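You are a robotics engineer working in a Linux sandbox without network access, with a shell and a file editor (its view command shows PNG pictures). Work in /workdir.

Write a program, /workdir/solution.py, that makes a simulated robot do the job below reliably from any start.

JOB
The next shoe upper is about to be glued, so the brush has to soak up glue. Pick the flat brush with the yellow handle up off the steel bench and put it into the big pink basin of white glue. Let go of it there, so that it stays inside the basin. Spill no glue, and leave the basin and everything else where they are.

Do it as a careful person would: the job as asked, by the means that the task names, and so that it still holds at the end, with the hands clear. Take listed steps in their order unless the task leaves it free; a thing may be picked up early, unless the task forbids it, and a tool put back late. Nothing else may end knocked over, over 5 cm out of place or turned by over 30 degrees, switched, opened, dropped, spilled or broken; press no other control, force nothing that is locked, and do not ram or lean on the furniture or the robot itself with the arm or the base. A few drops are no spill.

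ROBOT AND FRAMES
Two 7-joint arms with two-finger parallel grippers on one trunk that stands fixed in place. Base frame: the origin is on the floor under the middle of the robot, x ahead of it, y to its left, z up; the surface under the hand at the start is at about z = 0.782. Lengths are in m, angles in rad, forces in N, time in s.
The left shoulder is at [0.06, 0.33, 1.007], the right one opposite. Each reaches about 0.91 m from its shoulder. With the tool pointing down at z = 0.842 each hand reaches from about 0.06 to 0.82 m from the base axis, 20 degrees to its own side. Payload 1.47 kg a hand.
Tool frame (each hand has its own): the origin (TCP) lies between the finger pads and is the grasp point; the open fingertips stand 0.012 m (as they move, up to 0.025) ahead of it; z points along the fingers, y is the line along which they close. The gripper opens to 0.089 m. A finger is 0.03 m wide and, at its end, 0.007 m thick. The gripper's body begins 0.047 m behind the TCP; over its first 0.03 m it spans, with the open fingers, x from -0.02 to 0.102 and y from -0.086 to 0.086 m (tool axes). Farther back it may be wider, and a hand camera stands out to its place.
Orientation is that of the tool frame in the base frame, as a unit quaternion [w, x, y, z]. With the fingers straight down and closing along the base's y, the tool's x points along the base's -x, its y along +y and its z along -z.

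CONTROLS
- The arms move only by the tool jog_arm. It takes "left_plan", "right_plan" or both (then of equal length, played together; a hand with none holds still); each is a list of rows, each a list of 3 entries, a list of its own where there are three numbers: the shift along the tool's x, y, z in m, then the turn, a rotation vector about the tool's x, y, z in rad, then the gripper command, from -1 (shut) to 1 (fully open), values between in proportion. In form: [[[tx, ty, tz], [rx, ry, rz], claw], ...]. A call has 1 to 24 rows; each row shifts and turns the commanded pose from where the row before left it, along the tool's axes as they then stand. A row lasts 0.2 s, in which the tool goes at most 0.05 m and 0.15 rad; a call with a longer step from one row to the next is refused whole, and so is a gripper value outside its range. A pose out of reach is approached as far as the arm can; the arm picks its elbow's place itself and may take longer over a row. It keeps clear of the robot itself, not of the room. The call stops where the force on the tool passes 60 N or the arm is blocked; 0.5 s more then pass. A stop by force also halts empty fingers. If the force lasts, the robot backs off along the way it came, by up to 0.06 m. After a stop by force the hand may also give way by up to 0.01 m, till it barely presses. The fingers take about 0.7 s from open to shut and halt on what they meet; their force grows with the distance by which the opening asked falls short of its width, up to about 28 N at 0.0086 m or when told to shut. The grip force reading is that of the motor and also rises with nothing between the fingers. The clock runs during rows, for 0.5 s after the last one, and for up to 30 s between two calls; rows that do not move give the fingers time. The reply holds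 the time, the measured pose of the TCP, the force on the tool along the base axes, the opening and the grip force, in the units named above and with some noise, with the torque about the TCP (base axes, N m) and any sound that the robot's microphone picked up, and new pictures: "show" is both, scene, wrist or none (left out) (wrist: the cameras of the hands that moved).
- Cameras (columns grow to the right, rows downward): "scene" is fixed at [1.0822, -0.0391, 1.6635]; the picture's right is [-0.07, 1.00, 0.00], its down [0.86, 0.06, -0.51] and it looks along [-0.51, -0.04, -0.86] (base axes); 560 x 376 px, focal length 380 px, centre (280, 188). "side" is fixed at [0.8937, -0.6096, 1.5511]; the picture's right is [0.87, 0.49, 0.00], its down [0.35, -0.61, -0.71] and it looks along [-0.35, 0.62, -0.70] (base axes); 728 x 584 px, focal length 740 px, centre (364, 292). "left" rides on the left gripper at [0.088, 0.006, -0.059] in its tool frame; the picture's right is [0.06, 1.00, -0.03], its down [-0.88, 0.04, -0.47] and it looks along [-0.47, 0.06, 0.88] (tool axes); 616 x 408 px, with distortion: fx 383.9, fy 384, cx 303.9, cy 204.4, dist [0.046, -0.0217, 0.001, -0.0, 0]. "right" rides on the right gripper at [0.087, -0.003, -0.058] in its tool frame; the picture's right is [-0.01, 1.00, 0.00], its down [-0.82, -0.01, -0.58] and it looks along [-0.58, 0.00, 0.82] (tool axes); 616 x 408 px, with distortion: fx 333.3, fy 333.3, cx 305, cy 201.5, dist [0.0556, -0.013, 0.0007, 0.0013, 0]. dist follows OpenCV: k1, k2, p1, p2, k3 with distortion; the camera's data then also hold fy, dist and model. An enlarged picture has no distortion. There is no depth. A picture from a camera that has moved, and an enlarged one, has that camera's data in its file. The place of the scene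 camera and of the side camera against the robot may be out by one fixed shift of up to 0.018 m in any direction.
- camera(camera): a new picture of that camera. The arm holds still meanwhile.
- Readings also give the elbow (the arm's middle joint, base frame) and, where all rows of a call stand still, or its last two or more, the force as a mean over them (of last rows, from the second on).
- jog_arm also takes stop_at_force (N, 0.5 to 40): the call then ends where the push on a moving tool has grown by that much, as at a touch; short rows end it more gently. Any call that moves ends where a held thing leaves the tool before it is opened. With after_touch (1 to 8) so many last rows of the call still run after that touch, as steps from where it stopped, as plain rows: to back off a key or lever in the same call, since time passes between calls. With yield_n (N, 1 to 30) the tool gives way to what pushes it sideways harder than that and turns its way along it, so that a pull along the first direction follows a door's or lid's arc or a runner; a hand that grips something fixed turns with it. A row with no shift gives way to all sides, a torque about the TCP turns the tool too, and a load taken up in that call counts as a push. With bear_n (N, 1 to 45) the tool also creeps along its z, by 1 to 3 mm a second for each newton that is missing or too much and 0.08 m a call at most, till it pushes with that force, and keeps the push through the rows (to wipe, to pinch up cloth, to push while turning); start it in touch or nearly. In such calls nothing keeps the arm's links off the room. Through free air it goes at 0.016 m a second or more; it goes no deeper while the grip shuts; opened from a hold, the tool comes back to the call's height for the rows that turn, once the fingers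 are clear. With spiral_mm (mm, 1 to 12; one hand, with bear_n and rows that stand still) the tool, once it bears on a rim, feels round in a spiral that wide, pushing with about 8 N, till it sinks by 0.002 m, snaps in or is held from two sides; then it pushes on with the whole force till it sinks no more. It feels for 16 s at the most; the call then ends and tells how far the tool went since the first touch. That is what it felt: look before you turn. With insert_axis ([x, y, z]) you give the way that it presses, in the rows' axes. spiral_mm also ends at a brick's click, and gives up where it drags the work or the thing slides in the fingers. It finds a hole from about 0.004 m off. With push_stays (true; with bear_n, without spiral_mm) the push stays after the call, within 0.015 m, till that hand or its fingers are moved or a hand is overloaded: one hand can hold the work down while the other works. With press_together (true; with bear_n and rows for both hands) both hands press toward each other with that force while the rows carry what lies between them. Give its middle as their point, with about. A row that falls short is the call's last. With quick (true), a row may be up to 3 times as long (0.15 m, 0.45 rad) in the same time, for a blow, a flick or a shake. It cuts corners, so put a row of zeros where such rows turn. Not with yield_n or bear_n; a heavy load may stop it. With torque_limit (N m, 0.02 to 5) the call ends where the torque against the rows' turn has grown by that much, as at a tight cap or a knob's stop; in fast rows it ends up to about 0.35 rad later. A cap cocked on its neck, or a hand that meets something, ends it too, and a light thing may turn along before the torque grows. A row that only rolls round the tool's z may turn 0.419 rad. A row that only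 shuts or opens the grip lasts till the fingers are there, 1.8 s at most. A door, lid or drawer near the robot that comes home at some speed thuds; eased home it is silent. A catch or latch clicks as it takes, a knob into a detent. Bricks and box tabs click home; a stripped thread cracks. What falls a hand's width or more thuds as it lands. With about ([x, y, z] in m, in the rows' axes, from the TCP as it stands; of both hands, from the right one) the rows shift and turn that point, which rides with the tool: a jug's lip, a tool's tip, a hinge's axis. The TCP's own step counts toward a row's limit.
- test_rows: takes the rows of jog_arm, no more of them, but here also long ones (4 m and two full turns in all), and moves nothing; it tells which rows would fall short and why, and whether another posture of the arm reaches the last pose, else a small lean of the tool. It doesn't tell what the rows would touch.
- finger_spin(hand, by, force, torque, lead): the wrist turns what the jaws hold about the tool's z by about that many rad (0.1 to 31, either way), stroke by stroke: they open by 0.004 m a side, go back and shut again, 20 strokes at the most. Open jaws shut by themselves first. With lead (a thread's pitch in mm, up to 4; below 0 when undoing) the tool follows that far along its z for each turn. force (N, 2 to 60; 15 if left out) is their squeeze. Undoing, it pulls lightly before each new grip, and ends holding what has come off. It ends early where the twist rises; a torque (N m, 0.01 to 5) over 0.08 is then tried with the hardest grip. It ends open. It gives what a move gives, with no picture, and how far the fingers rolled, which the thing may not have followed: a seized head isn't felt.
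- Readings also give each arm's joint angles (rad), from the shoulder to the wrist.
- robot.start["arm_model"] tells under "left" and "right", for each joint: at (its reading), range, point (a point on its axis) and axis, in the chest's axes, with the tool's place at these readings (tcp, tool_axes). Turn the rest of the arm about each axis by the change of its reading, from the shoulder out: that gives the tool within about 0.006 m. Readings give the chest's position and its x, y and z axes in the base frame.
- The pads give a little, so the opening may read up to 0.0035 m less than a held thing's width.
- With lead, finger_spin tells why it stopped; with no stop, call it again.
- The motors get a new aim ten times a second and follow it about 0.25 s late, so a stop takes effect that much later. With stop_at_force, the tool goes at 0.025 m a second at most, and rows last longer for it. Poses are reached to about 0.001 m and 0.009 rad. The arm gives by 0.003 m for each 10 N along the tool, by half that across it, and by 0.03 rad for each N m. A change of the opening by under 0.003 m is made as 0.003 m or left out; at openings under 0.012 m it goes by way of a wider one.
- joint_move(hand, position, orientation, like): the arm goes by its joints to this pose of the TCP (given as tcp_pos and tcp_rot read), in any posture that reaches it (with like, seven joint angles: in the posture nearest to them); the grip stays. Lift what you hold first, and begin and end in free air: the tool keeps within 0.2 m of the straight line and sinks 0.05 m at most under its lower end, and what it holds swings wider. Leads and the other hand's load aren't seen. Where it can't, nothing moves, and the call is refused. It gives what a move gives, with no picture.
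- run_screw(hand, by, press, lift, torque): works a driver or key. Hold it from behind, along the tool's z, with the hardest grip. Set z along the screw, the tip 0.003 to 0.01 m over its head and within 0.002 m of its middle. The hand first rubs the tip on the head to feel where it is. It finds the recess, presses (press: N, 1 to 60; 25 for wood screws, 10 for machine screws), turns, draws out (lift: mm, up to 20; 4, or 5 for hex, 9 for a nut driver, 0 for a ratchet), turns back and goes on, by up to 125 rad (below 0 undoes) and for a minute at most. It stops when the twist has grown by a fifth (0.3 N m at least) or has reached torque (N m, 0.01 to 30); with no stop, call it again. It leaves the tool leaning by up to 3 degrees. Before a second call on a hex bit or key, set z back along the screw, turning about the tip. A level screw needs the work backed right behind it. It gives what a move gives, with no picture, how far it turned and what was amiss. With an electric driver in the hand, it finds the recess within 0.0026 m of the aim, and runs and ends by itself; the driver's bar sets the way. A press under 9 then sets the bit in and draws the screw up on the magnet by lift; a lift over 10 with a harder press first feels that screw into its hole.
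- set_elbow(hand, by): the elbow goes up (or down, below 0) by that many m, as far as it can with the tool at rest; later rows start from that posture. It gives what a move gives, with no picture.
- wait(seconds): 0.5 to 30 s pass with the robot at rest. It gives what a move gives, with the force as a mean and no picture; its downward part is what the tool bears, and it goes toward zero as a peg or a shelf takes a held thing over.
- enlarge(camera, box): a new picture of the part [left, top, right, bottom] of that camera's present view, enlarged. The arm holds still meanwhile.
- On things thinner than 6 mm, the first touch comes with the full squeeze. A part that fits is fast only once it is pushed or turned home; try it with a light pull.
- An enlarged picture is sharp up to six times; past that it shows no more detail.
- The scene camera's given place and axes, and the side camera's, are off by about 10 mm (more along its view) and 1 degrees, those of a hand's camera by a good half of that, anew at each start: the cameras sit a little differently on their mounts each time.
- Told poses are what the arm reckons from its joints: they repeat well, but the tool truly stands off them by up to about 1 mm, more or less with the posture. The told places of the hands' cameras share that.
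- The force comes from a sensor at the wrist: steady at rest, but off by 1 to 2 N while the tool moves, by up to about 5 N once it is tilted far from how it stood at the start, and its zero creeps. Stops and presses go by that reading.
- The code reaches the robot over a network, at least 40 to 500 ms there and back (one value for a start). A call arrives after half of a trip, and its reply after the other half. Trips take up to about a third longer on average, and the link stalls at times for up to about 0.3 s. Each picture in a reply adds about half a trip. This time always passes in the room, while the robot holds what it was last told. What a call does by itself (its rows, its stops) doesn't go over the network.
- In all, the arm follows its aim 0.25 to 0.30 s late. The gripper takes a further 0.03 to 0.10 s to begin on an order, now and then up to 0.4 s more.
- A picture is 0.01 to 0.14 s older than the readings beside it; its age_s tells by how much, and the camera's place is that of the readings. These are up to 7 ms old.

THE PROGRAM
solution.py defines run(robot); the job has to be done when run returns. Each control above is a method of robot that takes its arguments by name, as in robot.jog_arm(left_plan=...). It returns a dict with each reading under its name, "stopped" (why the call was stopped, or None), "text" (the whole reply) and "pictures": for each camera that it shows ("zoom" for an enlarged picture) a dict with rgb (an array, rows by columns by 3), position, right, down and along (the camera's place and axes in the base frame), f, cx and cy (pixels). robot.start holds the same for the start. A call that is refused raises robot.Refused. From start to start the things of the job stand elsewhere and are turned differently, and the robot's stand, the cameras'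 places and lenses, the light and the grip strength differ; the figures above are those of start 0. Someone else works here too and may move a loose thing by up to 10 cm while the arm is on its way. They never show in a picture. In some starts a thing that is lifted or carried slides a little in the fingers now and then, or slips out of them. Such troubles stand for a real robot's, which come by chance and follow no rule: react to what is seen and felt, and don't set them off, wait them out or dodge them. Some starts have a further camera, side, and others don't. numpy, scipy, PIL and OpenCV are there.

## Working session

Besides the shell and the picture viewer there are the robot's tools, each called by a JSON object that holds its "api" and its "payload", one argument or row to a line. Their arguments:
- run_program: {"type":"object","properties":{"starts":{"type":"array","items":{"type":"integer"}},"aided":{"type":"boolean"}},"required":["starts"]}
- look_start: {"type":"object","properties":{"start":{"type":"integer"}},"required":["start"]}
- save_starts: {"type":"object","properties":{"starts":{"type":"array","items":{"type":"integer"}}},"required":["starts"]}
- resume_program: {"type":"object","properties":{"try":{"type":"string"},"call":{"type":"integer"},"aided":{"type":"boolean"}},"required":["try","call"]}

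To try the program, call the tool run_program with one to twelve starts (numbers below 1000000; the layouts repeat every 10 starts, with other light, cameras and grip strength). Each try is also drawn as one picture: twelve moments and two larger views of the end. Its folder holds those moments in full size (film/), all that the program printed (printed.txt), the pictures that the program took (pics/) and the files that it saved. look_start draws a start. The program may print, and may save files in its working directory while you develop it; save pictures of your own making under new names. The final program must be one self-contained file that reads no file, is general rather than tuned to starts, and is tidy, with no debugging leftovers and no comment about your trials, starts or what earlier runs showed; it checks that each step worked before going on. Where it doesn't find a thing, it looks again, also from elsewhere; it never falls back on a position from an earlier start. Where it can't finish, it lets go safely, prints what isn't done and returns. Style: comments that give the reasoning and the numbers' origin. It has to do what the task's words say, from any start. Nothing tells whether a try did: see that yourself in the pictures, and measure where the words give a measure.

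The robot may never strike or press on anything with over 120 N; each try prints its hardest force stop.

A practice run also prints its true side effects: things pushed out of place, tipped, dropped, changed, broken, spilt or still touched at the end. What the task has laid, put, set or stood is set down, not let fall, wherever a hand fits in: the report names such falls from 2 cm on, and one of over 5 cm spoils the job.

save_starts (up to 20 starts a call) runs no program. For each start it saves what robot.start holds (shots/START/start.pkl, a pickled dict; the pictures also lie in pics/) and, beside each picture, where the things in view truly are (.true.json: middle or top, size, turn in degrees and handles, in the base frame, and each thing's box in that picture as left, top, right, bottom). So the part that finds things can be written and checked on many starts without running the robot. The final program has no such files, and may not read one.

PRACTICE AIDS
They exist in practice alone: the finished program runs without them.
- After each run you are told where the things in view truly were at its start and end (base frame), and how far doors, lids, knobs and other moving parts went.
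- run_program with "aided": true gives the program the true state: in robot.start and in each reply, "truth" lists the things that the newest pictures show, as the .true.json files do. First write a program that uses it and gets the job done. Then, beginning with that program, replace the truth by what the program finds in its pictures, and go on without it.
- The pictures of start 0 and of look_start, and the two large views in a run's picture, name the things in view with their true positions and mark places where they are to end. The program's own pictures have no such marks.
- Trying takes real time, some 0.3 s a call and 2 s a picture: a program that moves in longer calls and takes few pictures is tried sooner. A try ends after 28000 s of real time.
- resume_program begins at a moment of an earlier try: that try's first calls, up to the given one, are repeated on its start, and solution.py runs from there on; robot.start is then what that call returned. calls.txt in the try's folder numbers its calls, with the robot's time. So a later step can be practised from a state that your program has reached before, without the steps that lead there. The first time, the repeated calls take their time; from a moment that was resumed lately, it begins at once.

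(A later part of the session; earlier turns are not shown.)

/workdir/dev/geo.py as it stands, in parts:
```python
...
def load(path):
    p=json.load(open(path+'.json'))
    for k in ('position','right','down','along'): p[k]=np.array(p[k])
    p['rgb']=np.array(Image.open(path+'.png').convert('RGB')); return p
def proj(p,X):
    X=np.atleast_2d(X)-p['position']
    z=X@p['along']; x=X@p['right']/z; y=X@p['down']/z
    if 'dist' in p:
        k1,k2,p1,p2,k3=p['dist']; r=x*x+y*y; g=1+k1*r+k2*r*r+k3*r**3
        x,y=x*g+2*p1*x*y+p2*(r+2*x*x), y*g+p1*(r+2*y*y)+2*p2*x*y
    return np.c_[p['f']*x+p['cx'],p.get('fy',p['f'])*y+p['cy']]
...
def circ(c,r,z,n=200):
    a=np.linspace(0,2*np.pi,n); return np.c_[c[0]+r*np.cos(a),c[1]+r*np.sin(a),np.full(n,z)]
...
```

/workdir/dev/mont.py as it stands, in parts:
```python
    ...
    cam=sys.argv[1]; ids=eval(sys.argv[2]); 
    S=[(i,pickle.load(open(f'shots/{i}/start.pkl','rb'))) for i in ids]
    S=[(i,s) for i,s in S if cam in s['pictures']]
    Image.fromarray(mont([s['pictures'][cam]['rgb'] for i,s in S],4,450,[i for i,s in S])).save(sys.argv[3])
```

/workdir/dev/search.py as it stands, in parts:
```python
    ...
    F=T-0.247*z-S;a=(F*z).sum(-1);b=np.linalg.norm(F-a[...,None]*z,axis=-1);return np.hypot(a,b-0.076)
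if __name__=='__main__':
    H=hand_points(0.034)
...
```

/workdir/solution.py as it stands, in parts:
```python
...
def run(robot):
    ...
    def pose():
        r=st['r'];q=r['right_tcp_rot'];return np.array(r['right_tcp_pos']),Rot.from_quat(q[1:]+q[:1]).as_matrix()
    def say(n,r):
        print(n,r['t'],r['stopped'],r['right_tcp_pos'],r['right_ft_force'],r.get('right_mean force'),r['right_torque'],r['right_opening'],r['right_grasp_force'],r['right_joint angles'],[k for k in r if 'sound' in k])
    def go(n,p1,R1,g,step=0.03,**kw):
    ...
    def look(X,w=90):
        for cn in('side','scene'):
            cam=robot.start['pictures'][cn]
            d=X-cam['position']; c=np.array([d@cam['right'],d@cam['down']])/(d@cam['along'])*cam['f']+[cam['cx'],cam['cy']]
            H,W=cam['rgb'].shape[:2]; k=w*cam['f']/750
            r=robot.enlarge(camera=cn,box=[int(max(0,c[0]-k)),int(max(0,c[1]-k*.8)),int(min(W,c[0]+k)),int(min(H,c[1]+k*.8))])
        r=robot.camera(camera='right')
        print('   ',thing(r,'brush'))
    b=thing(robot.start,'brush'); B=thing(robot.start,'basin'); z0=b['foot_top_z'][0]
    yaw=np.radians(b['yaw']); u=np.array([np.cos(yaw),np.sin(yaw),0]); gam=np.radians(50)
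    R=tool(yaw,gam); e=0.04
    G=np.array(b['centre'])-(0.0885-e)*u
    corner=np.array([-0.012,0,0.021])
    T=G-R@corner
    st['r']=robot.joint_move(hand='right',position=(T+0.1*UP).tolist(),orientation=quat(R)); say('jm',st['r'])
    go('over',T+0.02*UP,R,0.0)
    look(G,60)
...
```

```bash
cd /workdir; cat > dev/stats.py <<'E'
import sys,os; sys.path.insert(0,'dev')
from geo import *
np.set_printoptions(suppress=True,precision=2,linewidth=170)
def truth(i):
    T={}
    for c in('scene','side','right','left'):
        f=f'shots/{i}/pics/000_{c}.true.json'
        if os.path.exists(f):
            for t in json.load(open(f))['things']: T[t['name']]=t
    return T
def samp(p,X):
    u=proj(p,X).round().astype(int);H,W=p['rgb'].shape[:2]
    k=(u[:,0]>=0)&(u[:,0]<W)&(u[:,1]>=0)&(u[:,1]<H)
    return cv2.GaussianBlur(p['rgb'],(0,0),1)[u[k,1],u[k,0]].astype(float)
if __name__=='__main__':
  rows=[];hs=[];sz=set();nos=[]
  for i in range(60):
    s=pickle.load(open(f'shots/{i}/start.pkl','rb'));T=truth(i)
    B=T['pink glue basin'];b=T['glue brush'];z=B['foot_top_z'][0]; sz.add((tuple(B['size']),tuple(b['size'])))
    if 'side' not in s['pictures']: nos.append(i)
    for c,p in s['pictures'].items():
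        L=lambda a:np.log(a+8)
        if c in('scene','side'):
            d=np.array(B['centre'])-p['position'];d[2]=0;d/=np.linalg.norm(d)
            g=np.median(samp(p,circ(B['centre']+0.02*d,0.04,z+.048)),0)
            w=circ(B['centre'],0.115,z+.085); w=np.median(samp(p,w[(w-B['centre'])@d>0.03]),0)
            e=L(w)-L(g); rows.append([e[0]-e[1],e[1]-e[2],e[1],L(g)[0]-L(g)[1],L(g)[1]-L(g)[2],g[1]])
        a=np.radians(b['yaw']);u=np.array([np.cos(a),np.sin(a),0])
        P=np.array(b['centre'])-0.04*u+np.c_[np.random.uniform(-.03,.03,(2000,2)),np.zeros(2000)]
        v=samp(p,P)
        if len(v)>1900:
            y=L(v[:,0])-L(v[:,2]); h=np.median(v[y>np.percentile(y,85)],0); g=np.median(v[y<=np.percentile(y,50)],0)
            hs.append([i,['scene','side','right','left'].index(c),*h,L(h)[0]-L(h)[1],L(h)[1]-L(h)[2],L(g)[0]-L(g)[1],L(g)[1]-L(g)[2]])
  print(sz,'no side',nos)
  print('wall-glue rg gb lum | glue rg gb G'); print(np.percentile(rows,[0,5,50,95,100],axis=0))
  hs=np.array(hs); print(np.nanpercentile(hs[:,2:],[0,2,10,50,95,100],axis=0)); print(hs[np.argsort(hs[:,6])[:12]])
E
python3 dev/stats.py
```

```text
{((0.286, 0.286, 0.115), (0.177, 0.028, 0.012))} no side []
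wall-glue rg gb lum | glue rg gb G
[[  0.06  -0.02  -0.47  -0.17  -0.11 162.  ]
 [  0.08   0.01  -0.44  -0.07  -0.08 180.95]
 [  0.1    0.03  -0.38   0.     0.   222.5 ]
 [  0.13   0.05  -0.33   0.08   0.08 254.  ]
 [  0.2    0.08  -0.31   0.19   0.1  255.  ]]
[[ 97.    79.     1.     0.05   0.34  -0.16  -0.14]
 [133.36  94.36   9.68   0.12   0.48  -0.11  -0.1 ]
 [164.4  121.    20.     0.17   0.68  -0.06  -0.07]
 [205.   161.    44.     0.25   1.11   0.    -0.01]
 [249.   190.3   84.6    0.35   1.99   0.08   0.07]
 [255.   203.   122.     0.45   2.98   0.19   0.13]]
[[ 47.     0.   221.   175.   122.     0.22   0.34   0.06  -0.02]
 [ 23.     1.   139.5  131.5   84.     0.06   0.42  -0.16  -0.04]
 [ 32.     0.   196.   161.5  102.     0.19   0.43   0.01  -0.02]
 [ 58.     1.   193.   153.    92.     0.22   0.48   0.05  -0.07]
 [ 54.     0.   191.   180.   108.     0.06   0.48  -0.02   0.02]
 [ 45.     0.   189.   151.    90.     0.21   0.48  -0.01  -0.01]
 [ 54.     1.   190.   155.    90.     0.19   0.51  -0.01  -0.04]
 [ 21.     2.   249.   193.   112.     0.25   0.52   0.     0.  ]
 [ 14.     1.   193.   142.    81.     0.29   0.52   0.05  -0.04]
 [ 37.     0.   201.   150.    84.     0.28   0.54   0.     0.  ]
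 [  1.     2.   225.   181.   102.     0.21   0.54   0.     0.  ]
 [ 11.     2.   210.   153.    82.     0.3    0.58  -0.    -0.02]]
```

```bash
cd /workdir; cat > dev/vis.py <<'E'
from dataclasses import dataclass
import cv2
import numpy as np
from scipy.optimize import least_squares, minimize

UP = np.array([0.0, 0.0, 1.0])
BRUSH_LENGTH = 0.177
BRUSH_AXIS_HEIGHT = 0.006
HANDLE_AT = [0.0, 0.003, 0.008, 0.018, 0.03, 0.045, 0.06, 0.075, 0.092, 0.104, 0.112, 0.118]
HANDLE_WIDTH = [0.006, 0.012, 0.016, 0.020, 0.022, 0.023, 0.021, 0.018, 0.015, 0.017, 0.022, 0.023]
HANDLE_LENGTH = HANDLE_AT[-1]
RIM_RADIUS, RIM_INNER, RIM_HEIGHT = 0.143, 0.125, 0.115
GLUE_LEVEL = 0.048


def wall_radius(height):
    return 0.083 + 0.385 * height


def heading(yaw):
    return np.stack([np.cos(yaw), np.sin(yaw), np.zeros_like(yaw)], axis=-1)


class Picture:
    def __init__(self, data):
        self.position = np.array(data["position"], float)
        self.axes = np.array([data["right"], data["down"], data["along"]], float)
        self.focal = np.array([data["f"], data.get("fy", data["f"])], float)
        self.centre = np.array([data["cx"], data["cy"]], float)
        self.dist = np.array(data.get("dist", np.zeros(5)), float)
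        rgb = cv2.GaussianBlur(np.asarray(data["rgb"], np.float32), (0, 0), 0.8)
        lit = rgb[(rgb.min(2) > 40) & (rgb.max(2) < 245)]
        if len(lit):
            rgb = rgb * np.median(lit[:, 1:2] / lit, axis=0)
        self.rgb = rgb
        self.log = np.log(rgb + 8)

    def project(self, points):
        local = (points - self.position) @ self.axes.T
        depth = np.maximum(local[..., 2], 1e-3)
        x, y = np.clip(local[..., 0] / depth, -1.3, 1.3), np.clip(local[..., 1] / depth, -1.0, 1.0)
        k1, k2, p1, p2, k3 = self.dist
        r2 = x * x + y * y
        gain = 1 + r2 * (k1 + r2 * (k2 + r2 * k3))
        bent = np.stack([x * gain + 2 * p1 * x * y + p2 * (r2 + 2 * x * x),
                         y * gain + p1 * (r2 + 2 * y * y) + 2 * p2 * x * y], axis=-1)
        return bent * self.focal + self.centre

    def on_plane(self, pixels, z):
        bent = (np.asarray(pixels, float) - self.centre) / self.focal
        flat = cv2.undistortPoints(bent.reshape(-1, 1, 2), np.eye(3), self.dist).reshape(-1, 2)
        return self.slide(self.position + np.c_[flat, np.ones(len(flat))] @ self.axes, z)

    def slide(self, points, z):
        rays = points - self.position
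        return self.position + rays * ((z - self.position[2]) / rays[..., 2])[..., None]

    def sample(self, image, points):
        pixels = self.project(points).astype(np.float32)
        seen = ((pixels >= 0) & (pixels <= np.array(image.shape[1::-1]) - 1)).all(-1)
        return cv2.remap(image, pixels, None, cv2.INTER_LINEAR, borderMode=cv2.BORDER_REPLICATE), seen


def handle_template():
    along, across = np.meshgrid(np.arange(-0.015, HANDLE_LENGTH + 0.015, 0.002), np.arange(-0.021, 0.022, 0.0015))
    depth = np.minimum(np.interp(along, HANDLE_AT, HANDLE_WIDTH) / 2 - abs(across), np.minimum(along, HANDLE_LENGTH - along))
    return along[..., None] - HANDLE_LENGTH / 2, across[..., None], np.tanh(depth / 0.002)


ALONG, ACROSS, OUTLINE = handle_template()


def yellowness(pic):
    redness = pic.log[..., 0] - pic.log[..., 1]
    chroma = pic.rgb[..., :2].mean(2) - pic.rgb[..., 2]
    return np.where((redness > -0.02) & (redness < 0.65), np.maximum(chroma, 0), 0).astype(np.float32)


def handle_match(pic, yellow, middle, along, across):
    values, seen = pic.sample(yellow, middle + ALONG * along + ACROSS * across)
    if seen.mean() < 0.5 or values[seen].std() < 8:
        return 0.0
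    return np.corrcoef(values[seen], OUTLINE[seen])[0, 1]


def climb(score, guess, steps):
    guess, steps = np.array(guess, float), np.array(steps, float)
    n = len(guess)
    fit = minimize(lambda v: -score(guess + v * steps), np.zeros(n), method="Nelder-Mead",
                   options={"initial_simplex": np.vstack([np.zeros(n), np.eye(n)]), "xatol": 0.03, "fatol": 1e-4})
    return guess + fit.x * steps, -fit.fun


@dataclass
class Brush:
    end: np.ndarray
    yaw: float
    match: float
    lead: float
    scale: float


def find_brush(pic, z, everything=False):
    yellow = yellowness(pic)
    z = z + 0.008

    def match(v):
        return handle_match(pic, yellow, np.array([v[0], v[1], z]), v[3] * heading(v[2]), v[3] * heading(v[2] + np.pi / 2))

    found, tried = [], []
    for level in (90, 65, 45, 30):
        count, labels, stats, _ = cv2.connectedComponentsWithStats((yellow > level).astype(np.uint8))
        for label in np.flatnonzero(stats[1:, cv2.CC_STAT_AREA] > 60) + 1:
            spots = pic.on_plane(np.argwhere(labels == label)[:, ::-1], z)[:, :2]
            middle = spots.mean(0)
            spread, axes = np.linalg.eigh(np.cov(spots.T))
            width, length = np.sqrt(12 * abs(spread))
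            if not (0.06 < length < 0.16 and 0.01 < width < 0.04) or any(np.linalg.norm(middle - m) < 0.005 for m in tried):
                continue
            tried.append(middle)
            yaw = np.arctan2(axes[1, 1], axes[0, 1])
            (_, worse), (v, best) = sorted((climb(match, [*middle, yaw + half, 1], [0.004, 0.004, 0.06, 0.05]) for half in (0, np.pi)), key=lambda fit: fit[1])
            end = np.array([v[0], v[1], z]) - heading(v[2]) * HANDLE_LENGTH / 2
            found.append(Brush(end, v[2], best, best - worse, v[3]))
    return found


@dataclass
class Basin:
    foot: np.ndarray
    level: float
    score: float
    inl: tuple


def in_sight(pic, points, foot):
    at_rim = pic.slide(points, foot[..., 2] + RIM_HEIGHT) - foot
    return np.hypot(at_rim[..., 0], at_rim[..., 1]) < RIM_INNER - 0.004


def find_basin(pic, z):
    spokes = heading(np.linspace(0, 2 * np.pi, 20, endpoint=False))
    glue = np.vstack([r * spokes + GLUE_LEVEL * UP for r in (0.05, 0.088)])
    wall = wall_radius(0.075) * spokes + 0.075 * UP
    rim = 0.133 * spokes + RIM_HEIGHT * UP
    x, y = np.meshgrid(np.arange(0.45, 1.1, 0.01), np.arange(-0.55, 0.4, 0.01))
    feet = np.c_[x.ravel(), y.ravel(), np.full(x.size, z)][:, None]
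    tone = cv2.GaussianBlur(np.dstack([pic.log[..., 0] - pic.log[..., 1], pic.log[..., 1]]), (0, 0), 1.2)
    white, white_seen = pic.sample(tone, feet + glue)
    white_seen &= in_sight(pic, feet + glue, feet)
    pink, pink_seen = pic.sample(tone, feet + np.vstack([wall, rim]))
    usual = np.ma.median(np.ma.array(white, mask=np.dstack([~white_seen] * 2)), axis=1).filled(0)[:, None]
    white, pink = white - usual, pink - usual
    even = (abs(white) < [0.035, 0.12]).all(-1) & white_seen
    pinker = ((pink > [0.04, -0.8]) & (pink < [0.28, 0.02])).all(-1) & pink_seen
    score = even.sum(1) / np.maximum(white_seen.sum(1), 15) * pinker.sum(1) / np.maximum(pink_seen.sum(1), 24)
    foot, level = feet[score.argmax(), 0], GLUE_LEVEL

    spokes = heading(np.linspace(0, 2 * np.pi, 90, endpoint=False))

    def circles(level):
        return (RIM_RADIUS, RIM_HEIGHT - 0.005), (wall_radius(level), level)

    def misfit(v):
        return np.concatenate([np.linalg.norm(pic.slide(points, v[2] + height)[:, :2] - v[:2], axis=1) - radius
                               for points, (radius, height) in zip(edges, circles(v[3]))] + [[0.1 * (v[2] - z), 0.1 * (v[3] - GLUE_LEVEL)]])

    for span in (0.016, 0.009, 0.006):
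        edges = []
        for radius, height in circles(level):
            lines = foot + height * UP + spokes[:, None] * (radius + np.linspace(-span, span, 33))[:, None]
            colour, seen = pic.sample(tone, lines)
            step = np.linalg.norm(np.gradient(colour, axis=1) * [4, 1], axis=-1)
            points = lines[np.arange(len(lines)), step.argmax(1)]
            usable = seen.all(1) & ((radius == RIM_RADIUS) | in_sight(pic, points, foot))
            edges.append(points[usable])
        fit = least_squares(misfit, [*foot, level], loss="cauchy", f_scale=0.0015)
        foot, level = fit.x[:3], fit.x[3]
    ok = abs(fit.fun[:-2]) < 0.002
    return Basin(foot, level, score.max(), (ok[:len(edges[0])].sum(), len(edges[0]), ok[len(edges[0]):].sum(), len(edges[1])))
E
cat > dev/tv.py <<'E'
import sys,time; sys.path.insert(0,'dev')
from stats import *
import vis
np.set_printoptions(suppress=True,precision=3,linewidth=170)
good={};bad=[];bas=[];miss=[];tb=tB=0
for i in range(60):
    s=pickle.load(open(f'shots/{i}/start.pkl','rb'));T=truth(i)
    B=T['pink glue basin'];b=T['glue brush'];z=B['foot_top_z'][0]
    a=np.radians(b['yaw']);E=np.array(b['centre'])-0.0885*vis.heading(a)
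    for c,p in s['pictures'].items():
        t=time.time();pic=vis.Picture(p);F=vis.find_brush(pic,0.782);tb+=time.time()-t;hit=False
        for f in sorted(F,key=lambda f:-f.match):
            d=np.linalg.norm((f.end-E)[:2]);da=abs((f.yaw-a+np.pi)%(2*np.pi)-np.pi)
            if d<0.06 and da<0.3:
                if not hit: good.setdefault(c,[]).append([d,da,f.match,f.lead,f.scale])
                hit=True
            else: bad.append((round(f.match,3),round(f.lead,3),round(f.scale,2),i,c,f.end.round(2).tolist(),round(d,2)))
        if not hit and c!='left': miss.append((i,c))
        if c in('scene','side'):
            t=time.time();f=vis.find_basin(pic,0.782);tB+=time.time()-t
            bas.append([i,c=='side',*(f.foot-[*B['centre'][:2],z]),f.level,f.score,*f.inl])
for c,g in good.items(): print(c,len(g));print(np.percentile(g,[0,5,50,95,100],axis=0))
print('miss',miss,tb/240,tB/120)
for x in sorted(bad,reverse=True)[:14]: print(*x)
bas=np.array(bas)
for k in(0,1): print(np.percentile(bas[bas[:,1]==k,2:],[0,5,50,95,100],axis=0))
print(bas[np.argsort(bas[:,6])[:6]])
print([np.median(bas[(bas[:,0]%10==k),5]).round(4) for k in range(10)])
E
python3 dev/tv.py
```

```text
scene 59
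[[0.001 0.    0.931 0.037 0.957]
 [0.005 0.001 0.957 0.042 0.967]
 [0.019 0.007 0.978 0.059 0.994]
 [0.04  0.028 0.988 0.07  1.024]
 [0.049 0.032 0.991 0.077 1.037]]
right 60
[[0.001 0.    0.96  0.047 0.959]
 [0.002 0.001 0.964 0.051 0.967]
 [0.007 0.007 0.985 0.07  0.991]
 [0.017 0.018 0.994 0.091 1.023]
 [0.02  0.029 0.996 0.095 1.045]]
left 57
[[0.    0.    0.954 0.033 0.897]
 [0.002 0.    0.966 0.052 0.946]
 [0.008 0.004 0.986 0.065 0.982]
 [0.017 0.011 0.993 0.08  1.02 ]
 [0.022 0.042 0.993 0.084 1.148]]
side 60
[[0.005 0.    0.917 0.034 0.966]
 [0.008 0.    0.944 0.038 0.967]
 [0.018 0.005 0.988 0.073 0.995]
 [0.032 0.021 0.995 0.088 1.038]
 [0.036 0.031 0.996 0.095 1.068]]
miss [(19, 'scene')] 0.09123936692873637 0.07816393772761027
0.976 0.007 0.89 35 right [0.52, -0.56, 0.79] 0.41
0.973 0.005 0.88 4 right [0.43, -0.58, 0.79] 0.23
0.972 0.046 1.03 19 scene [0.52, 0.18, 0.79] 0.07
0.972 0.002 1.02 31 right [0.59, -0.69, 0.79] 0.67
0.968 0.01 0.98 39 right [0.6, -0.55, 0.79] 0.68
0.965 0.005 0.96 5 right [0.52, -0.55, 0.79] 0.4
0.965 0.0 0.99 3 right [0.56, -0.6, 0.79] 0.33
0.964 0.002 1.09 19 right [0.6, -0.68, 0.79] 0.81
0.963 0.0 0.92 27 right [0.65, -0.49, 0.79] 0.36
0.962 0.003 1.02 59 right [0.59, -0.66, 0.79] 0.78
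0.96 0.002 0.96 43 right [0.56, -0.6, 0.79] 0.33
0.959 0.001 1.09 33 right [0.56, -0.62, 0.79] 0.35
0.958 0.006 1.22 2 right [0.57, -0.7, 0.79] 0.52
0.958 0.004 1.05 57 right [0.66, -0.52, 0.79] 0.38
[[-0.027 -0.029 -0.004  0.047  0.771 42.    52.    38.    43.   ]
 [-0.025 -0.025  0.001  0.047  0.838 51.85  57.    40.    47.   ]
 [-0.    -0.002  0.014  0.048  0.961 70.    90.    54.    55.   ]
 [ 0.02   0.021  0.038  0.049  1.    83.    90.    72.2   72.35 ]
 [ 0.036  0.028  0.04   0.049  1.    87.    90.    90.    90.   ]]
[[-0.032 -0.021 -0.001  0.048  0.791 37.    57.    30.    40.   ]
 [-0.017 -0.013  0.002  0.048  0.864 52.95  65.75  43.95  44.9  ]
 [-0.001  0.001  0.013  0.048  0.975 74.    90.    57.    57.   ]
 [ 0.023  0.021  0.025  0.049  1.    87.    90.    70.2   70.2  ]
 [ 0.028  0.031  0.034  0.049  1.    88.    90.    75.    75.   ]]
[[26.     0.     0.004  0.002  0.007  0.047  0.771 79.    90.    54.    54.   ]
 [ 5.     0.     0.006  0.008  0.004  0.048  0.775 72.    90.    47.    48.   ]
 [31.     1.    -0.001  0.012  0.012  0.048  0.791 73.    90.    61.    61.   ]
 [ 9.     0.    -0.025 -0.012  0.006  0.047  0.818 71.    90.    48.    53.   ]
 [51.     0.    -0.008  0.012  0.007  0.048  0.839 59.    90.    40.    43.   ]
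 [39.     0.    -0.013 -0.016  0.03   0.047  0.84  55.    90.    44.    47.   ]]
[np.float64(0.0482), np.float64(0.0483), np.float64(0.0479), np.float64(0.0481), np.float64(0.0482), np.float64(0.0482), np.float64(0.048), np.float64(0.0482), np.float64(0.0482), np.float64(0.048)]
```

```bash
cd /workdir; cat > core.py <<'E'
"""Put the yellow-handled brush into the pink basin of glue.

The basin stands at the end of the arm's reach, and the fingers have to stay
out of the glue. Both call for holding the brush like a pencil: near the end of
its handle, the hand slanted, the bristles pointing away from the shoulder. A
brush that does not lie that way is first turned, low over the bench. The brush
floats, so it is let go with its bristles dipped and its middle at the surface.

The work goes in rounds. Each begins with a fresh look at basin and brush, so a
slip, a missed grip or a thing that someone has moved only costs another round.

Lengths are in m, angles in rad, forces in N; a "height" is above the bench.
"""
from dataclasses import dataclass
from itertools import product

import cv2
import numpy as np
from scipy.optimize import least_squares, minimize
from scipy.spatial.transform import Rotation

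UP = np.array([0.0, 0.0, 1.0])

# The bench as the task gives it. It is good to about 0.01; a touch refines it.
BENCH_Z = 0.782

# The brush, measured in close pictures: the handle's width against the distance
# from its end. It has a belly at 0.045 and a waist at 0.092, near the ferrule.
HANDLE_AT = (0.0, 0.003, 0.008, 0.018, 0.030, 0.045, 0.060, 0.075, 0.092, 0.104, 0.112, 0.118)
HANDLE_WIDTH = (0.006, 0.012, 0.016, 0.020, 0.022, 0.023, 0.021, 0.018, 0.015, 0.017, 0.022, 0.023)
HANDLE_LENGTH = HANDLE_AT[-1]
BRUSH_LENGTH, BRUSH_WIDTH = 0.177, 0.028
BRUSH_AXIS = 0.006  # half its thickness

# The basin, measured likewise: a cone (see wall_radius) with a rolled rim.
RIM_OUTER, RIM_INNER, RIM_HEIGHT, RIM_ROLL = 0.144, 0.125, 0.115, 0.005
GLUE_LEVEL = 0.048  # first guess for the fit

FULL_OPENING = 0.089
GRIP_OPENING = 0.056  # 0.016 a side round the handle: twice a hand camera's error
RELEASE_OPENING = 0.038  # frees the handle, yet keeps the knuckles off the wall
PENCIL_LEAN = np.radians(50)  # less won't reach a far basin, more brings the wrist near the bench
TRAVEL_HEIGHT = 0.21  # rim 0.115 + fingertips 0.025 + joint_move's sag 0.05 + 0.02 to spare
CLEARANCE = 0.012  # to the basin: a good hand camera's error
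TOUCH_FORCE = 4.5  # over twice the force sensor's error while moving
ROUNDS = 10


class Setback(Exception):
    """A step did not work; the job goes on with a new round."""


# ---------------------------------------------------------------- geometry

def wrap(angle):
    return (angle + np.pi) % (2 * np.pi) - np.pi


def heading(yaw):
    return np.stack([np.cos(yaw), np.sin(yaw), np.zeros_like(yaw)], axis=-1)


def bearing(vector):
    return np.arctan2(vector[1], vector[0])


def span(vectors):
    """Horizontal length."""
    return np.hypot(vectors[..., 0], vectors[..., 1])


def at_z(point, z):
    return np.array([point[0], point[1], z])


def tool_axes(yaw, lean):
    """Fingers down, then swung toward `yaw` by `lean`; the camera is on that side."""
    return Rotation.from_euler("ZY", [yaw, -lean]).as_matrix() @ np.diag([1.0, -1.0, -1.0])


def wall_radius(height):
    return 0.083 + 0.385 * height


def fingertip(opening):
    """How far the tips stand ahead of the TCP. They swing on links of 0.055,
    which gives the task's 0.012 when open and 0.025 when nearly shut."""
    return np.sqrt(0.055 ** 2 - (opening / 2 - 0.009) ** 2) - 0.030


def finger_depth(opening, lean):
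    """How far a finger's lowest corner lies under the TCP. The finger is 0.032
    wide, with corners rounded by 0.004."""
    return (fingertip(opening) - 0.004) * np.cos(lean) + 0.012 * np.sin(lean) + 0.004


def hand_outline(opening):
    """Points along the hand's edges in the tool frame, from its two profiles."""
    half, tip = opening / 2, fingertip(opening)
    knuckle = min(half + 0.050, 0.086)
    edges = []
    for y in (-1, 1):
        for x in (-1, 1):
            edges += list(np.array([
                [(0.016, half + 0.007, tip), (0.016, half + 0.016, tip - 0.045)],  # finger
                [(0.015, half + 0.016, tip - 0.045), (0.007, knuckle, tip - 0.066)],  # link
                [(0.007, knuckle, tip - 0.072), (0.007, 0.050, -0.085)],  # knuckle
                [(0.021, 0.049, -0.047), (0.030, 0.040, -0.150)],  # body's corner
                [(0.022, 0.020, -0.047), (0.038, 0.020, -0.150)]]) * (x, y, 1))  # body's face
        edges += list(np.array([
            [(-0.058, 0.020, -0.082), (-0.058, 0.020, -0.120)],  # box on the back
            [(0.078, 0.018, -0.060), (0.102, 0.018, -0.052)],  # camera
            [(0.102, 0.018, -0.052), (0.115, 0.018, -0.080)]]) * (1, y, 1))
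    return np.vstack([np.linspace(a, b, 7) for a, b in edges])


def brush_outline(end, along):
    """Points along both long edges of a brush that lies on its broad side."""
    across = heading(bearing(along) + np.pi / 2)
    tip = end + BRUSH_LENGTH * along
    return np.vstack([np.linspace(end + side * HANDLE_WIDTH[2] * across, tip + side * BRUSH_WIDTH * across, 12)
                      for side in (-0.5, 0.5)])


def basin_gap(points, foot):
    """The least distance of these points from the basin's wall and rim."""
    section = np.stack([span(points - foot), points[..., 2] - foot[2]], axis=-1)
    top = RIM_HEIGHT - RIM_ROLL

    def distance(a, b):
        a, way = np.array(a), np.subtract(b, a)
        share = np.clip((section - a) @ way / (way @ way), 0, 1)
        return np.linalg.norm(section - a - share[..., None] * way, axis=-1).min()

    return min(distance((wall_radius(0), 0), (wall_radius(top), top)),
               distance((RIM_INNER + RIM_ROLL, top), (RIM_OUTER - RIM_ROLL, top)) - RIM_ROLL)


# ------------------------------------------------------------------ seeing

class Picture:
    """A white-balanced picture with its camera's geometry."""

    def __init__(self, data):
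        self.position = np.array(data["position"], float)
        self.axes = np.array([data["right"], data["down"], data["along"]], float)
        self.focal = np.array([data["f"], data.get("fy", data["f"])], float)
        self.centre = np.array([data["cx"], data["cy"]], float)
        self.dist = np.array(data.get("dist", np.zeros(5)), float)

        # Most of any view is grey steel, so the median colour is the camera's cast.
        rgb = cv2.GaussianBlur(np.asarray(data["rgb"], np.float32), (0, 0), 0.8)
        lit = rgb[(rgb.min(2) > 40) & (rgb.max(2) < 245)]
        if len(lit):
            rgb = rgb * np.clip(np.median(lit[:, 1:2] / lit, axis=0), 0.8, 1.25)

        # Tone is redness and brightness as logarithms, whose differences within
        # a picture depend on neither light nor cast. The 8 calms dark grain.
        log = np.log(rgb + 8)
        redness = log[..., 0] - log[..., 1]
        self.tone = cv2.GaussianBlur(np.dstack([redness, log[..., 1]]), (0, 0), 1.2)

        # Yellow is a lack of blue; the limits leave out lime green and red.
        chroma = np.maximum(rgb[..., :2].mean(2) - rgb[..., 2], 0)
        self.yellow = np.where((redness > -0.02) & (redness < 0.65), chroma, 0).astype(np.float32)

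    def project(self, points):
        local = (points - self.position) @ self.axes.T
        depth = np.maximum(local[..., 2], 1e-3)
        # Far outside the view the distortion formula would fold back into it.
        x, y = np.clip(local[..., 0] / depth, -1.3, 1.3), np.clip(local[..., 1] / depth, -1.0, 1.0)
        k1, k2, p1, p2, k3 = self.dist
        r2 = x * x + y * y
        gain = 1 + r2 * (k1 + r2 * (k2 + r2 * k3))
        bent = np.stack([x * gain + 2 * p1 * x * y + p2 * (r2 + 2 * x * x),
                         y * gain + p1 * (r2 + 2 * y * y) + 2 * p2 * x * y], axis=-1)
        return bent * self.focal + self.centre

    def slide(self, points, z):
        """Move points along their lines of sight to the level z."""
        rays = points - self.position
        return self.position + rays * ((z - self.position[2]) / rays[..., 2])[..., None]

    def locate(self, pixels, z):
        bent = (np.asarray(pixels, float) - self.centre) / self.focal
        flat = cv2.undistortPoints(bent.reshape(-1, 1, 2), np.eye(3), self.dist).reshape(-1, 2)
        return self.slide(self.position + np.c_[flat, np.ones(len(flat))] @ self.axes, z)

    def sample(self, image, points):
        """The image's values at a 2-D grid of points, and which are in view."""
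        pixels = self.project(points).astype(np.float32)
        seen = ((pixels >= 0) & (pixels <= np.array(image.shape[1::-1]) - 1)).all(-1)
        return cv2.remap(image, pixels, None, cv2.INTER_LINEAR, borderMode=cv2.BORDER_REPLICATE), seen


def handle_template():
    """A grid over the handle and its surroundings: 1 on it, -1 beside it."""
    along, across = np.meshgrid(np.arange(-0.015, HANDLE_LENGTH + 0.015, 0.002), np.linspace(-0.021, 0.021, 29))
    inside = np.minimum(np.interp(along, HANDLE_AT, HANDLE_WIDTH) / 2 - abs(across),
                        np.minimum(along, HANDLE_LENGTH - along))
    return along[..., None], across[..., None], np.tanh(inside / 0.002)


GRID_ALONG, GRID_ACROSS, TEMPLATE = handle_template()


def handle_match(picture, middle, along, across, least_seen):
    """Correlation of the picture's yellow with a handle in this pose."""
    grid = middle + (GRID_ALONG - HANDLE_LENGTH / 2) * along + GRID_ACROSS * across
    values, seen = picture.sample(picture.yellow, grid)
    if seen.mean() < least_seen or values[seen].std() < 5:  # 5 is mere grain
        return 0.0
    return np.corrcoef(values[seen], TEMPLATE[seen])[0, 1]


def climb(score, guess, steps):
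    """The local maximum of `score` near `guess`, as (value, place)."""
    guess, steps = np.array(guess, float), np.array(steps, float)
    simplex = np.vstack([np.zeros(len(guess)), np.eye(len(guess))])
    fit = minimize(lambda v: -score(guess + v * steps), simplex[0], method="Nelder-Mead",
                   options={"initial_simplex": simplex, "xatol": 0.03, "fatol": 1e-4})
    return -fit.fun, guess + fit.x * steps


@dataclass
class Brush:
    """A brush that lies flat; `yaw` leads from the handle's end to the bristles."""
    end: np.ndarray
    yaw: float

    def point(self, distance):
        return self.end + distance * heading(self.yaw)


def fit_brush(picture, middle, yaw, least_seen):
    """Fit a level handle near this middle and yaw, as (match, Brush). Its scale
    is free, to take up errors in the level and in the brush's size."""
    def match(v):
        x, y, turn, scale = v
        if not 0.85 < scale < 1.15:
            return 0.0
        return handle_match(picture, np.array([x, y, middle[2]]), scale * heading(turn),
                            scale * heading(turn + np.pi / 2), least_seen)

    value, v = climb(match, [*middle[:2], yaw, 1], [0.004, 0.004, 0.06, 0.04])
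    return value, Brush(at_z(v, middle[2]) - heading(v[2]) * HANDLE_LENGTH / 2, wrap(v[2]))


def find_brush(picture, z):
    """The brush whose axis lies at the level z, or None.

    Bare wood and dried glue are yellowish too, so the shape decides. The handle
    matches to over 0.9 and, thanks to its waist, by 0.03 to 0.09 better the right
    way round than the wrong way; a plain stick matches both ways alike.
    """
    found, tried = [], []
    for level in (90, 65, 45, 28):  # from a well lit handle down to a pale or shaded one
        _, labels, stats, _ = cv2.connectedComponentsWithStats((picture.yellow > level).astype(np.uint8))
        for label in np.flatnonzero(stats[1:, cv2.CC_STAT_AREA] > 60) + 1:
            spots = picture.locate(np.argwhere(labels == label)[:, ::-1], z)
            middle = spots.mean(0)
            variances, axes = np.linalg.eigh(np.cov(spots[:, :2].T))
            width, length = np.sqrt(12 * abs(variances))  # the sides of a like rectangle
            if not (0.06 < length < 0.16 and 0.01 < width < 0.04) or any(span(middle - m) < 0.005 for m in tried):
                continue
            tried.append(middle)
            fits = [fit_brush(picture, middle, bearing(way * axes[:, 1]), 0.7) for way in (1, -1)]
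            (worse, _), (better, brush) = sorted(fits, key=lambda fit: fit[0])
            if better > 0.88 and worse > 0.5 and better - worse > 0.025:
                found.append((2 * better - worse, brush))
    return max(found, key=lambda fit: fit[0])[1] if found else None


def fit_held_brush(picture, tcp, axes, end, along):
    """Fit the handle in the fingers, near (end, along); both in the tool frame.
    Between flat pads it can slide and pivot in the tool's x-z plane; the two
    further freedoms only take up the camera's error. None if it isn't seen."""
    def pose(v):
        way = np.array([np.cos(v[3]), v[4], np.sin(v[3])])
        return v[:3], way / np.linalg.norm(way)

    def match(v):
        middle, way = pose(v)
        return handle_match(picture, tcp + axes @ middle, axes @ way, axes[:, 1], 0.4)

    guess = np.r_[end + along * HANDLE_LENGTH / 2, np.arctan2(along[2], along[0]), 0]
    for _ in range(2):  # a restart, as the optimum lies in a long narrow valley
        value, guess = climb(match, guess, [0.004, 0.003, 0.004, 0.06, 0.03])
    middle, way = pose(guess)
    return (middle - way * HANDLE_LENGTH / 2, way) if value > 0.85 else None


@dataclass
class BasinView:
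    """The basin as one picture shows it."""
    picture: Picture
    rim_centre: np.ndarray
    glue_level: float

    def foot(self, bench_z):
        """A picture tells direction far better than distance, so the bench sets that."""
        return at_z(self.picture.slide(self.rim_centre, bench_z + RIM_HEIGHT), bench_z)


def seen_over_rim(picture, points, foot):
    return span(picture.slide(points, foot[..., 2] + RIM_HEIGHT) - foot) < RIM_INNER - 0.004


def search_basin(picture, bench_z):
    """The foot, to 0.01, of an even white disc in a pink ring, or None. The
    plastic is about 0.1 redder and 0.4 darker in tone than the glue."""
    spokes = heading(np.linspace(0, 2 * np.pi, 20, endpoint=False))
    glue = np.vstack([radius * spokes + GLUE_LEVEL * UP for radius in (0.050, 0.088)])
    plastic = np.vstack([wall_radius(0.075) * spokes + 0.075 * UP,
                         (RIM_INNER + RIM_OUTER) / 2 * spokes + RIM_HEIGHT * UP])
    x, y = np.meshgrid(np.arange(0.4, 1.1, 0.01), np.arange(-0.7, 0.4, 0.01))  # all that is in reach ahead
    feet = np.c_[x.ravel(), y.ravel(), np.full(x.size, bench_z)][:, None]

    disc, disc_seen = picture.sample(picture.tone, feet + glue)
    disc_seen &= seen_over_rim(picture, feet + glue, feet)
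    ring, ring_seen = picture.sample(picture.tone, feet + plastic)
    white = np.ma.median(np.ma.array(disc, mask=np.dstack([~disc_seen] * 2)), axis=1).filled(0)[:, None]
    even = disc_seen & (abs(disc - white) < (0.035, 0.12)).all(-1)
    pink = ring_seen & ((ring - white > (0.04, -0.8)) & (ring - white < (0.28, 0.02))).all(-1)
    # The floors under the counts keep a sliver at the picture's edge from winning.
    score = even.sum(1) / np.maximum(disc_seen.sum(1), 15) * pink.sum(1) / np.maximum(ring_seen.sum(1), 24)
    return feet[score.argmax(), 0] if score.max() > 0.45 else None


def find_basin(picture, bench_z):
    """A BasinView from two circles, the rim's edge and the glue's, or None."""
    foot = search_basin(picture, bench_z)
    if foot is None:
        return None
    spokes = heading(np.linspace(0, 2 * np.pi, 90, endpoint=False))
    level = GLUE_LEVEL

    def edge(radius, height, reach):
        """The sharpest step along each spoke; redness counts fourfold, as it varies less."""
        lines = foot + height * UP + spokes[:, None] * (radius + np.linspace(-reach, reach, 33))[:, None]
        tones, seen = picture.sample(picture.tone, lines)
        steps = np.linalg.norm(np.gradient(tones, axis=1) * (4, 1), axis=-1)
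        return lines[np.arange(len(lines)), steps.argmax(1)][seen.all(1)]

    def misfit(v):
        return np.r_[span(picture.slide(rim, v[2] + RIM_HEIGHT - RIM_ROLL) - v[:3]) - RIM_OUTER,
                     span(picture.slide(shore, v[2] + v[3]) - v[:3]) - wall_radius(v[3]),
                     0.1 * (v[2] - bench_z), 0.1 * (v[3] - GLUE_LEVEL)]

    for reach in (0.016, 0.009, 0.006):
        rim = edge(RIM_OUTER, RIM_HEIGHT - RIM_ROLL, reach)
        shore = edge(wall_radius(level), level, reach)
        shore = shore[seen_over_rim(picture, shore, foot)]
        fit = least_squares(misfit, [*foot, level], loss="cauchy", f_scale=0.0015)
        foot, level = fit.x[:3], fit.x[3]
    on_circle = abs(fit.fun[:-2]) < 0.002  # by chance, a third would be
    if on_circle.sum() < 55 or on_circle.mean() < 0.6:
        return None
    return BasinView(picture, foot + RIM_HEIGHT * UP, level)


# ------------------------------------------------------------------ moving

class Arm:
    """One arm: its latest readings, its kinematics and moves that check themselves."""

    def __init__(self, robot, side):
        self.robot, self.side = robot, side
        self.reading = robot.start
        self.claw = 1.0
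        self.holding = False
        model = robot.start["arm_model"][side]
        chest, chest_axes = np.array(robot.start["chest position"]), np.array(robot.start["chest axes"])
        self.model_angles = np.array(model["at"])
        self.model_points = chest + np.array(model["point"] + [model["tcp"]]) @ chest_axes
        self.model_axes = np.array(model["axis"]) @ chest_axes
        self.model_tool = self.axes
        self.shoulder = self.model_points[0]
        # Postures keep 0.15 off the joints' ends. The wrist's roll keeps 0.45,
        # to follow a sideways move, and the elbow stays bent by 0.68: that is
        # 0.008 m short of the full stretch.
        self.limits = np.array(model["range"]) + (0.15, -0.15)
        self.limits[6] += (0.3, -0.3)
        self.limits[3, 0] = 0.68

    @property
    def tcp(self):
        return np.array(self.reading[self.side + "_tcp_pos"])

    @property
    def axes(self):
        return Rotation.from_quat(np.roll(self.reading[self.side + "_tcp_rot"], -1)).as_matrix()

    @property
    def angles(self):
        return np.array(self.reading[self.side + "_joint angles"])

    @property
    def opening(self):
        return self.reading[self.side + "_opening"]

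    def bearing_to(self, point):
        return bearing(point - self.shoulder)

    def forward(self, angles):
        """The TCP, the tool's axes, and the joints' points and axes at these angles."""
        points, axes, tool = self.model_points.copy(), self.model_axes.copy(), self.model_tool
        for i, change in enumerate(angles - self.model_angles):
            turn = cv2.Rodrigues(axes[i] * change)[0]
            points[i + 1:] = points[i] + (points[i + 1:] - points[i]) @ turn.T
            axes[i + 1:] = axes[i + 1:] @ turn.T
            tool = turn @ tool
        return points[-1], tool, points[:-1], axes

    def posture(self, tcp, axes, near=None):
        """Joint angles for this pose, or None. Unless `near` says otherwise, the
        arm stays close to one upright plane with the elbow up and the wrist
        unflipped: a flipped wrist costs 0.1 m of reach."""
        if near is None:
            aim = self.bearing_to(tcp)
            near = np.array([aim * self.model_axes[0, 2], 0.4, 0, 2.0, 0, 0.3,
                             wrap(bearing(axes[:, 0]) - aim) * self.model_axes[6, 2]])
        low, high = self.limits.T
        near = np.clip(near, low + 1e-3, high - 1e-3)
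        lever, pull = 0.3, 0.002  # m per rad: of the tool's turn, and of straying from `near`

        def misfit(angles):
            place, tool, _, _ = self.forward(angles)
            return np.r_[place - tcp, lever * Rotation.from_matrix(tool @ axes.T).as_rotvec(), pull * (angles - near)]

        def slopes(angles):
            place, _, points, joints = self.forward(angles)
            return np.vstack([np.cross(joints, place - points).T, lever * joints.T, pull * np.eye(7)])

        fit = least_squares(misfit, near, slopes, bounds=(low, high), max_nfev=60)
        return fit.x if np.linalg.norm(fit.fun[:6]) < 0.001 else None

    def take_in(self, reply):
        self.reading = reply
        if self.holding and self.opening < 0.008:  # the handle's waist would read 0.011 or more
            self.holding = False
            raise Setback("the brush slipped out of the fingers")

    def check_arrival(self, tcp, axes):
        if self.reading["stopped"]:
            raise Setback("a move was stopped: " + self.reading["stopped"])
        if np.linalg.norm(self.tcp - tcp) > 0.005 or Rotation.from_matrix(self.axes.T @ axes).magnitude() > 0.04:
            raise Setback("the arm fell short of its aim")

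    def play(self, rows, **options):
        for first in range(0, len(rows), 24):
            self.take_in(self.robot.jog_arm(**{self.side + "_plan": rows[first:first + 24]}, **options))
            if self.reading["stopped"]:
                return

    def rows_through(self, poses, step):
        rows, place, tool = [], self.tcp, self.axes
        for tcp, axes in poses:
            shift, turn = tcp - place, Rotation.from_matrix(tool.T @ axes).as_rotvec()
            count = int(max(np.linalg.norm(shift) / step, np.linalg.norm(turn) / 0.14)) + 1
            for _ in range(count):
                rows.append([(tool.T @ shift / count).tolist(), (turn / count).tolist(), self.claw])
                tool = tool @ Rotation.from_rotvec(turn / count).as_matrix()
            place = tcp
        return rows

    def move(self, *poses, step=0.03):
        """Go in straight lines through these (tcp, axes)."""
        self.play(self.rows_through(poses, step))
        self.check_arrival(*poses[-1])

    def feel(self, *poses, step=0.005):
        """Like move, but slowly; True if a touch ended it."""
        self.play(self.rows_through(poses, step), stop_at_force=TOUCH_FORCE)
        if self.reading["stopped"]:
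            return True
        self.check_arrival(*poses[-1])
        return False

    def swing(self, tcp, axes, posture=None):
        """Go by the joints, which unlike rows ends in the posture that was planned."""
        if posture is None:
            posture = self.posture(tcp, axes)
        if posture is None:
            raise Setback("a pose is out of reach")
        orientation = np.roll(Rotation.from_matrix(axes).as_quat(), 1)
        self.take_in(self.robot.joint_move(hand=self.side, position=tcp.tolist(),
                                           orientation=orientation.tolist(), like=posture.tolist()))
        self.check_arrival(tcp, axes)

    def set_opening(self, opening):
        self.holding = False
        self.claw = 2 * opening / FULL_OPENING - 1
        self.play([[[0, 0, 0], [0, 0, 0], self.claw]] * 3)  # two more rows for a late start

    def rest(self, seconds):
        self.take_in(self.robot.wait(seconds=seconds))


# ----------------------------------------------------------------- the job

@dataclass(frozen=True)
class Grip:
    """A way to take the brush, and what it serves: "dip", "turn" or "shift"."""
    use: str
    at: float  # from the handle's end
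    lean: float = 0.0
    facing: float = 0.0  # 0: camera and lean toward the bristles; pi: away from them
    sidestep: float = 0.0  # come down this much farther from the basin, then go in under its rim

    def pose(self, brush):
        """The tool's pose with the shut fingers 0.0015 over the bench."""
        yaw = brush.yaw + self.facing
        tip = fingertip(HANDLE_WIDTH[-1])
        # A slanted finger grips with its lower corner, which has to be on the spot.
        corner = (tip - 0.004) * np.sin(self.lean) - 0.012 * np.cos(self.lean) * (self.lean > 0)
        rise = finger_depth(HANDLE_WIDTH[-1], self.lean) + 0.0015 - BRUSH_AXIS
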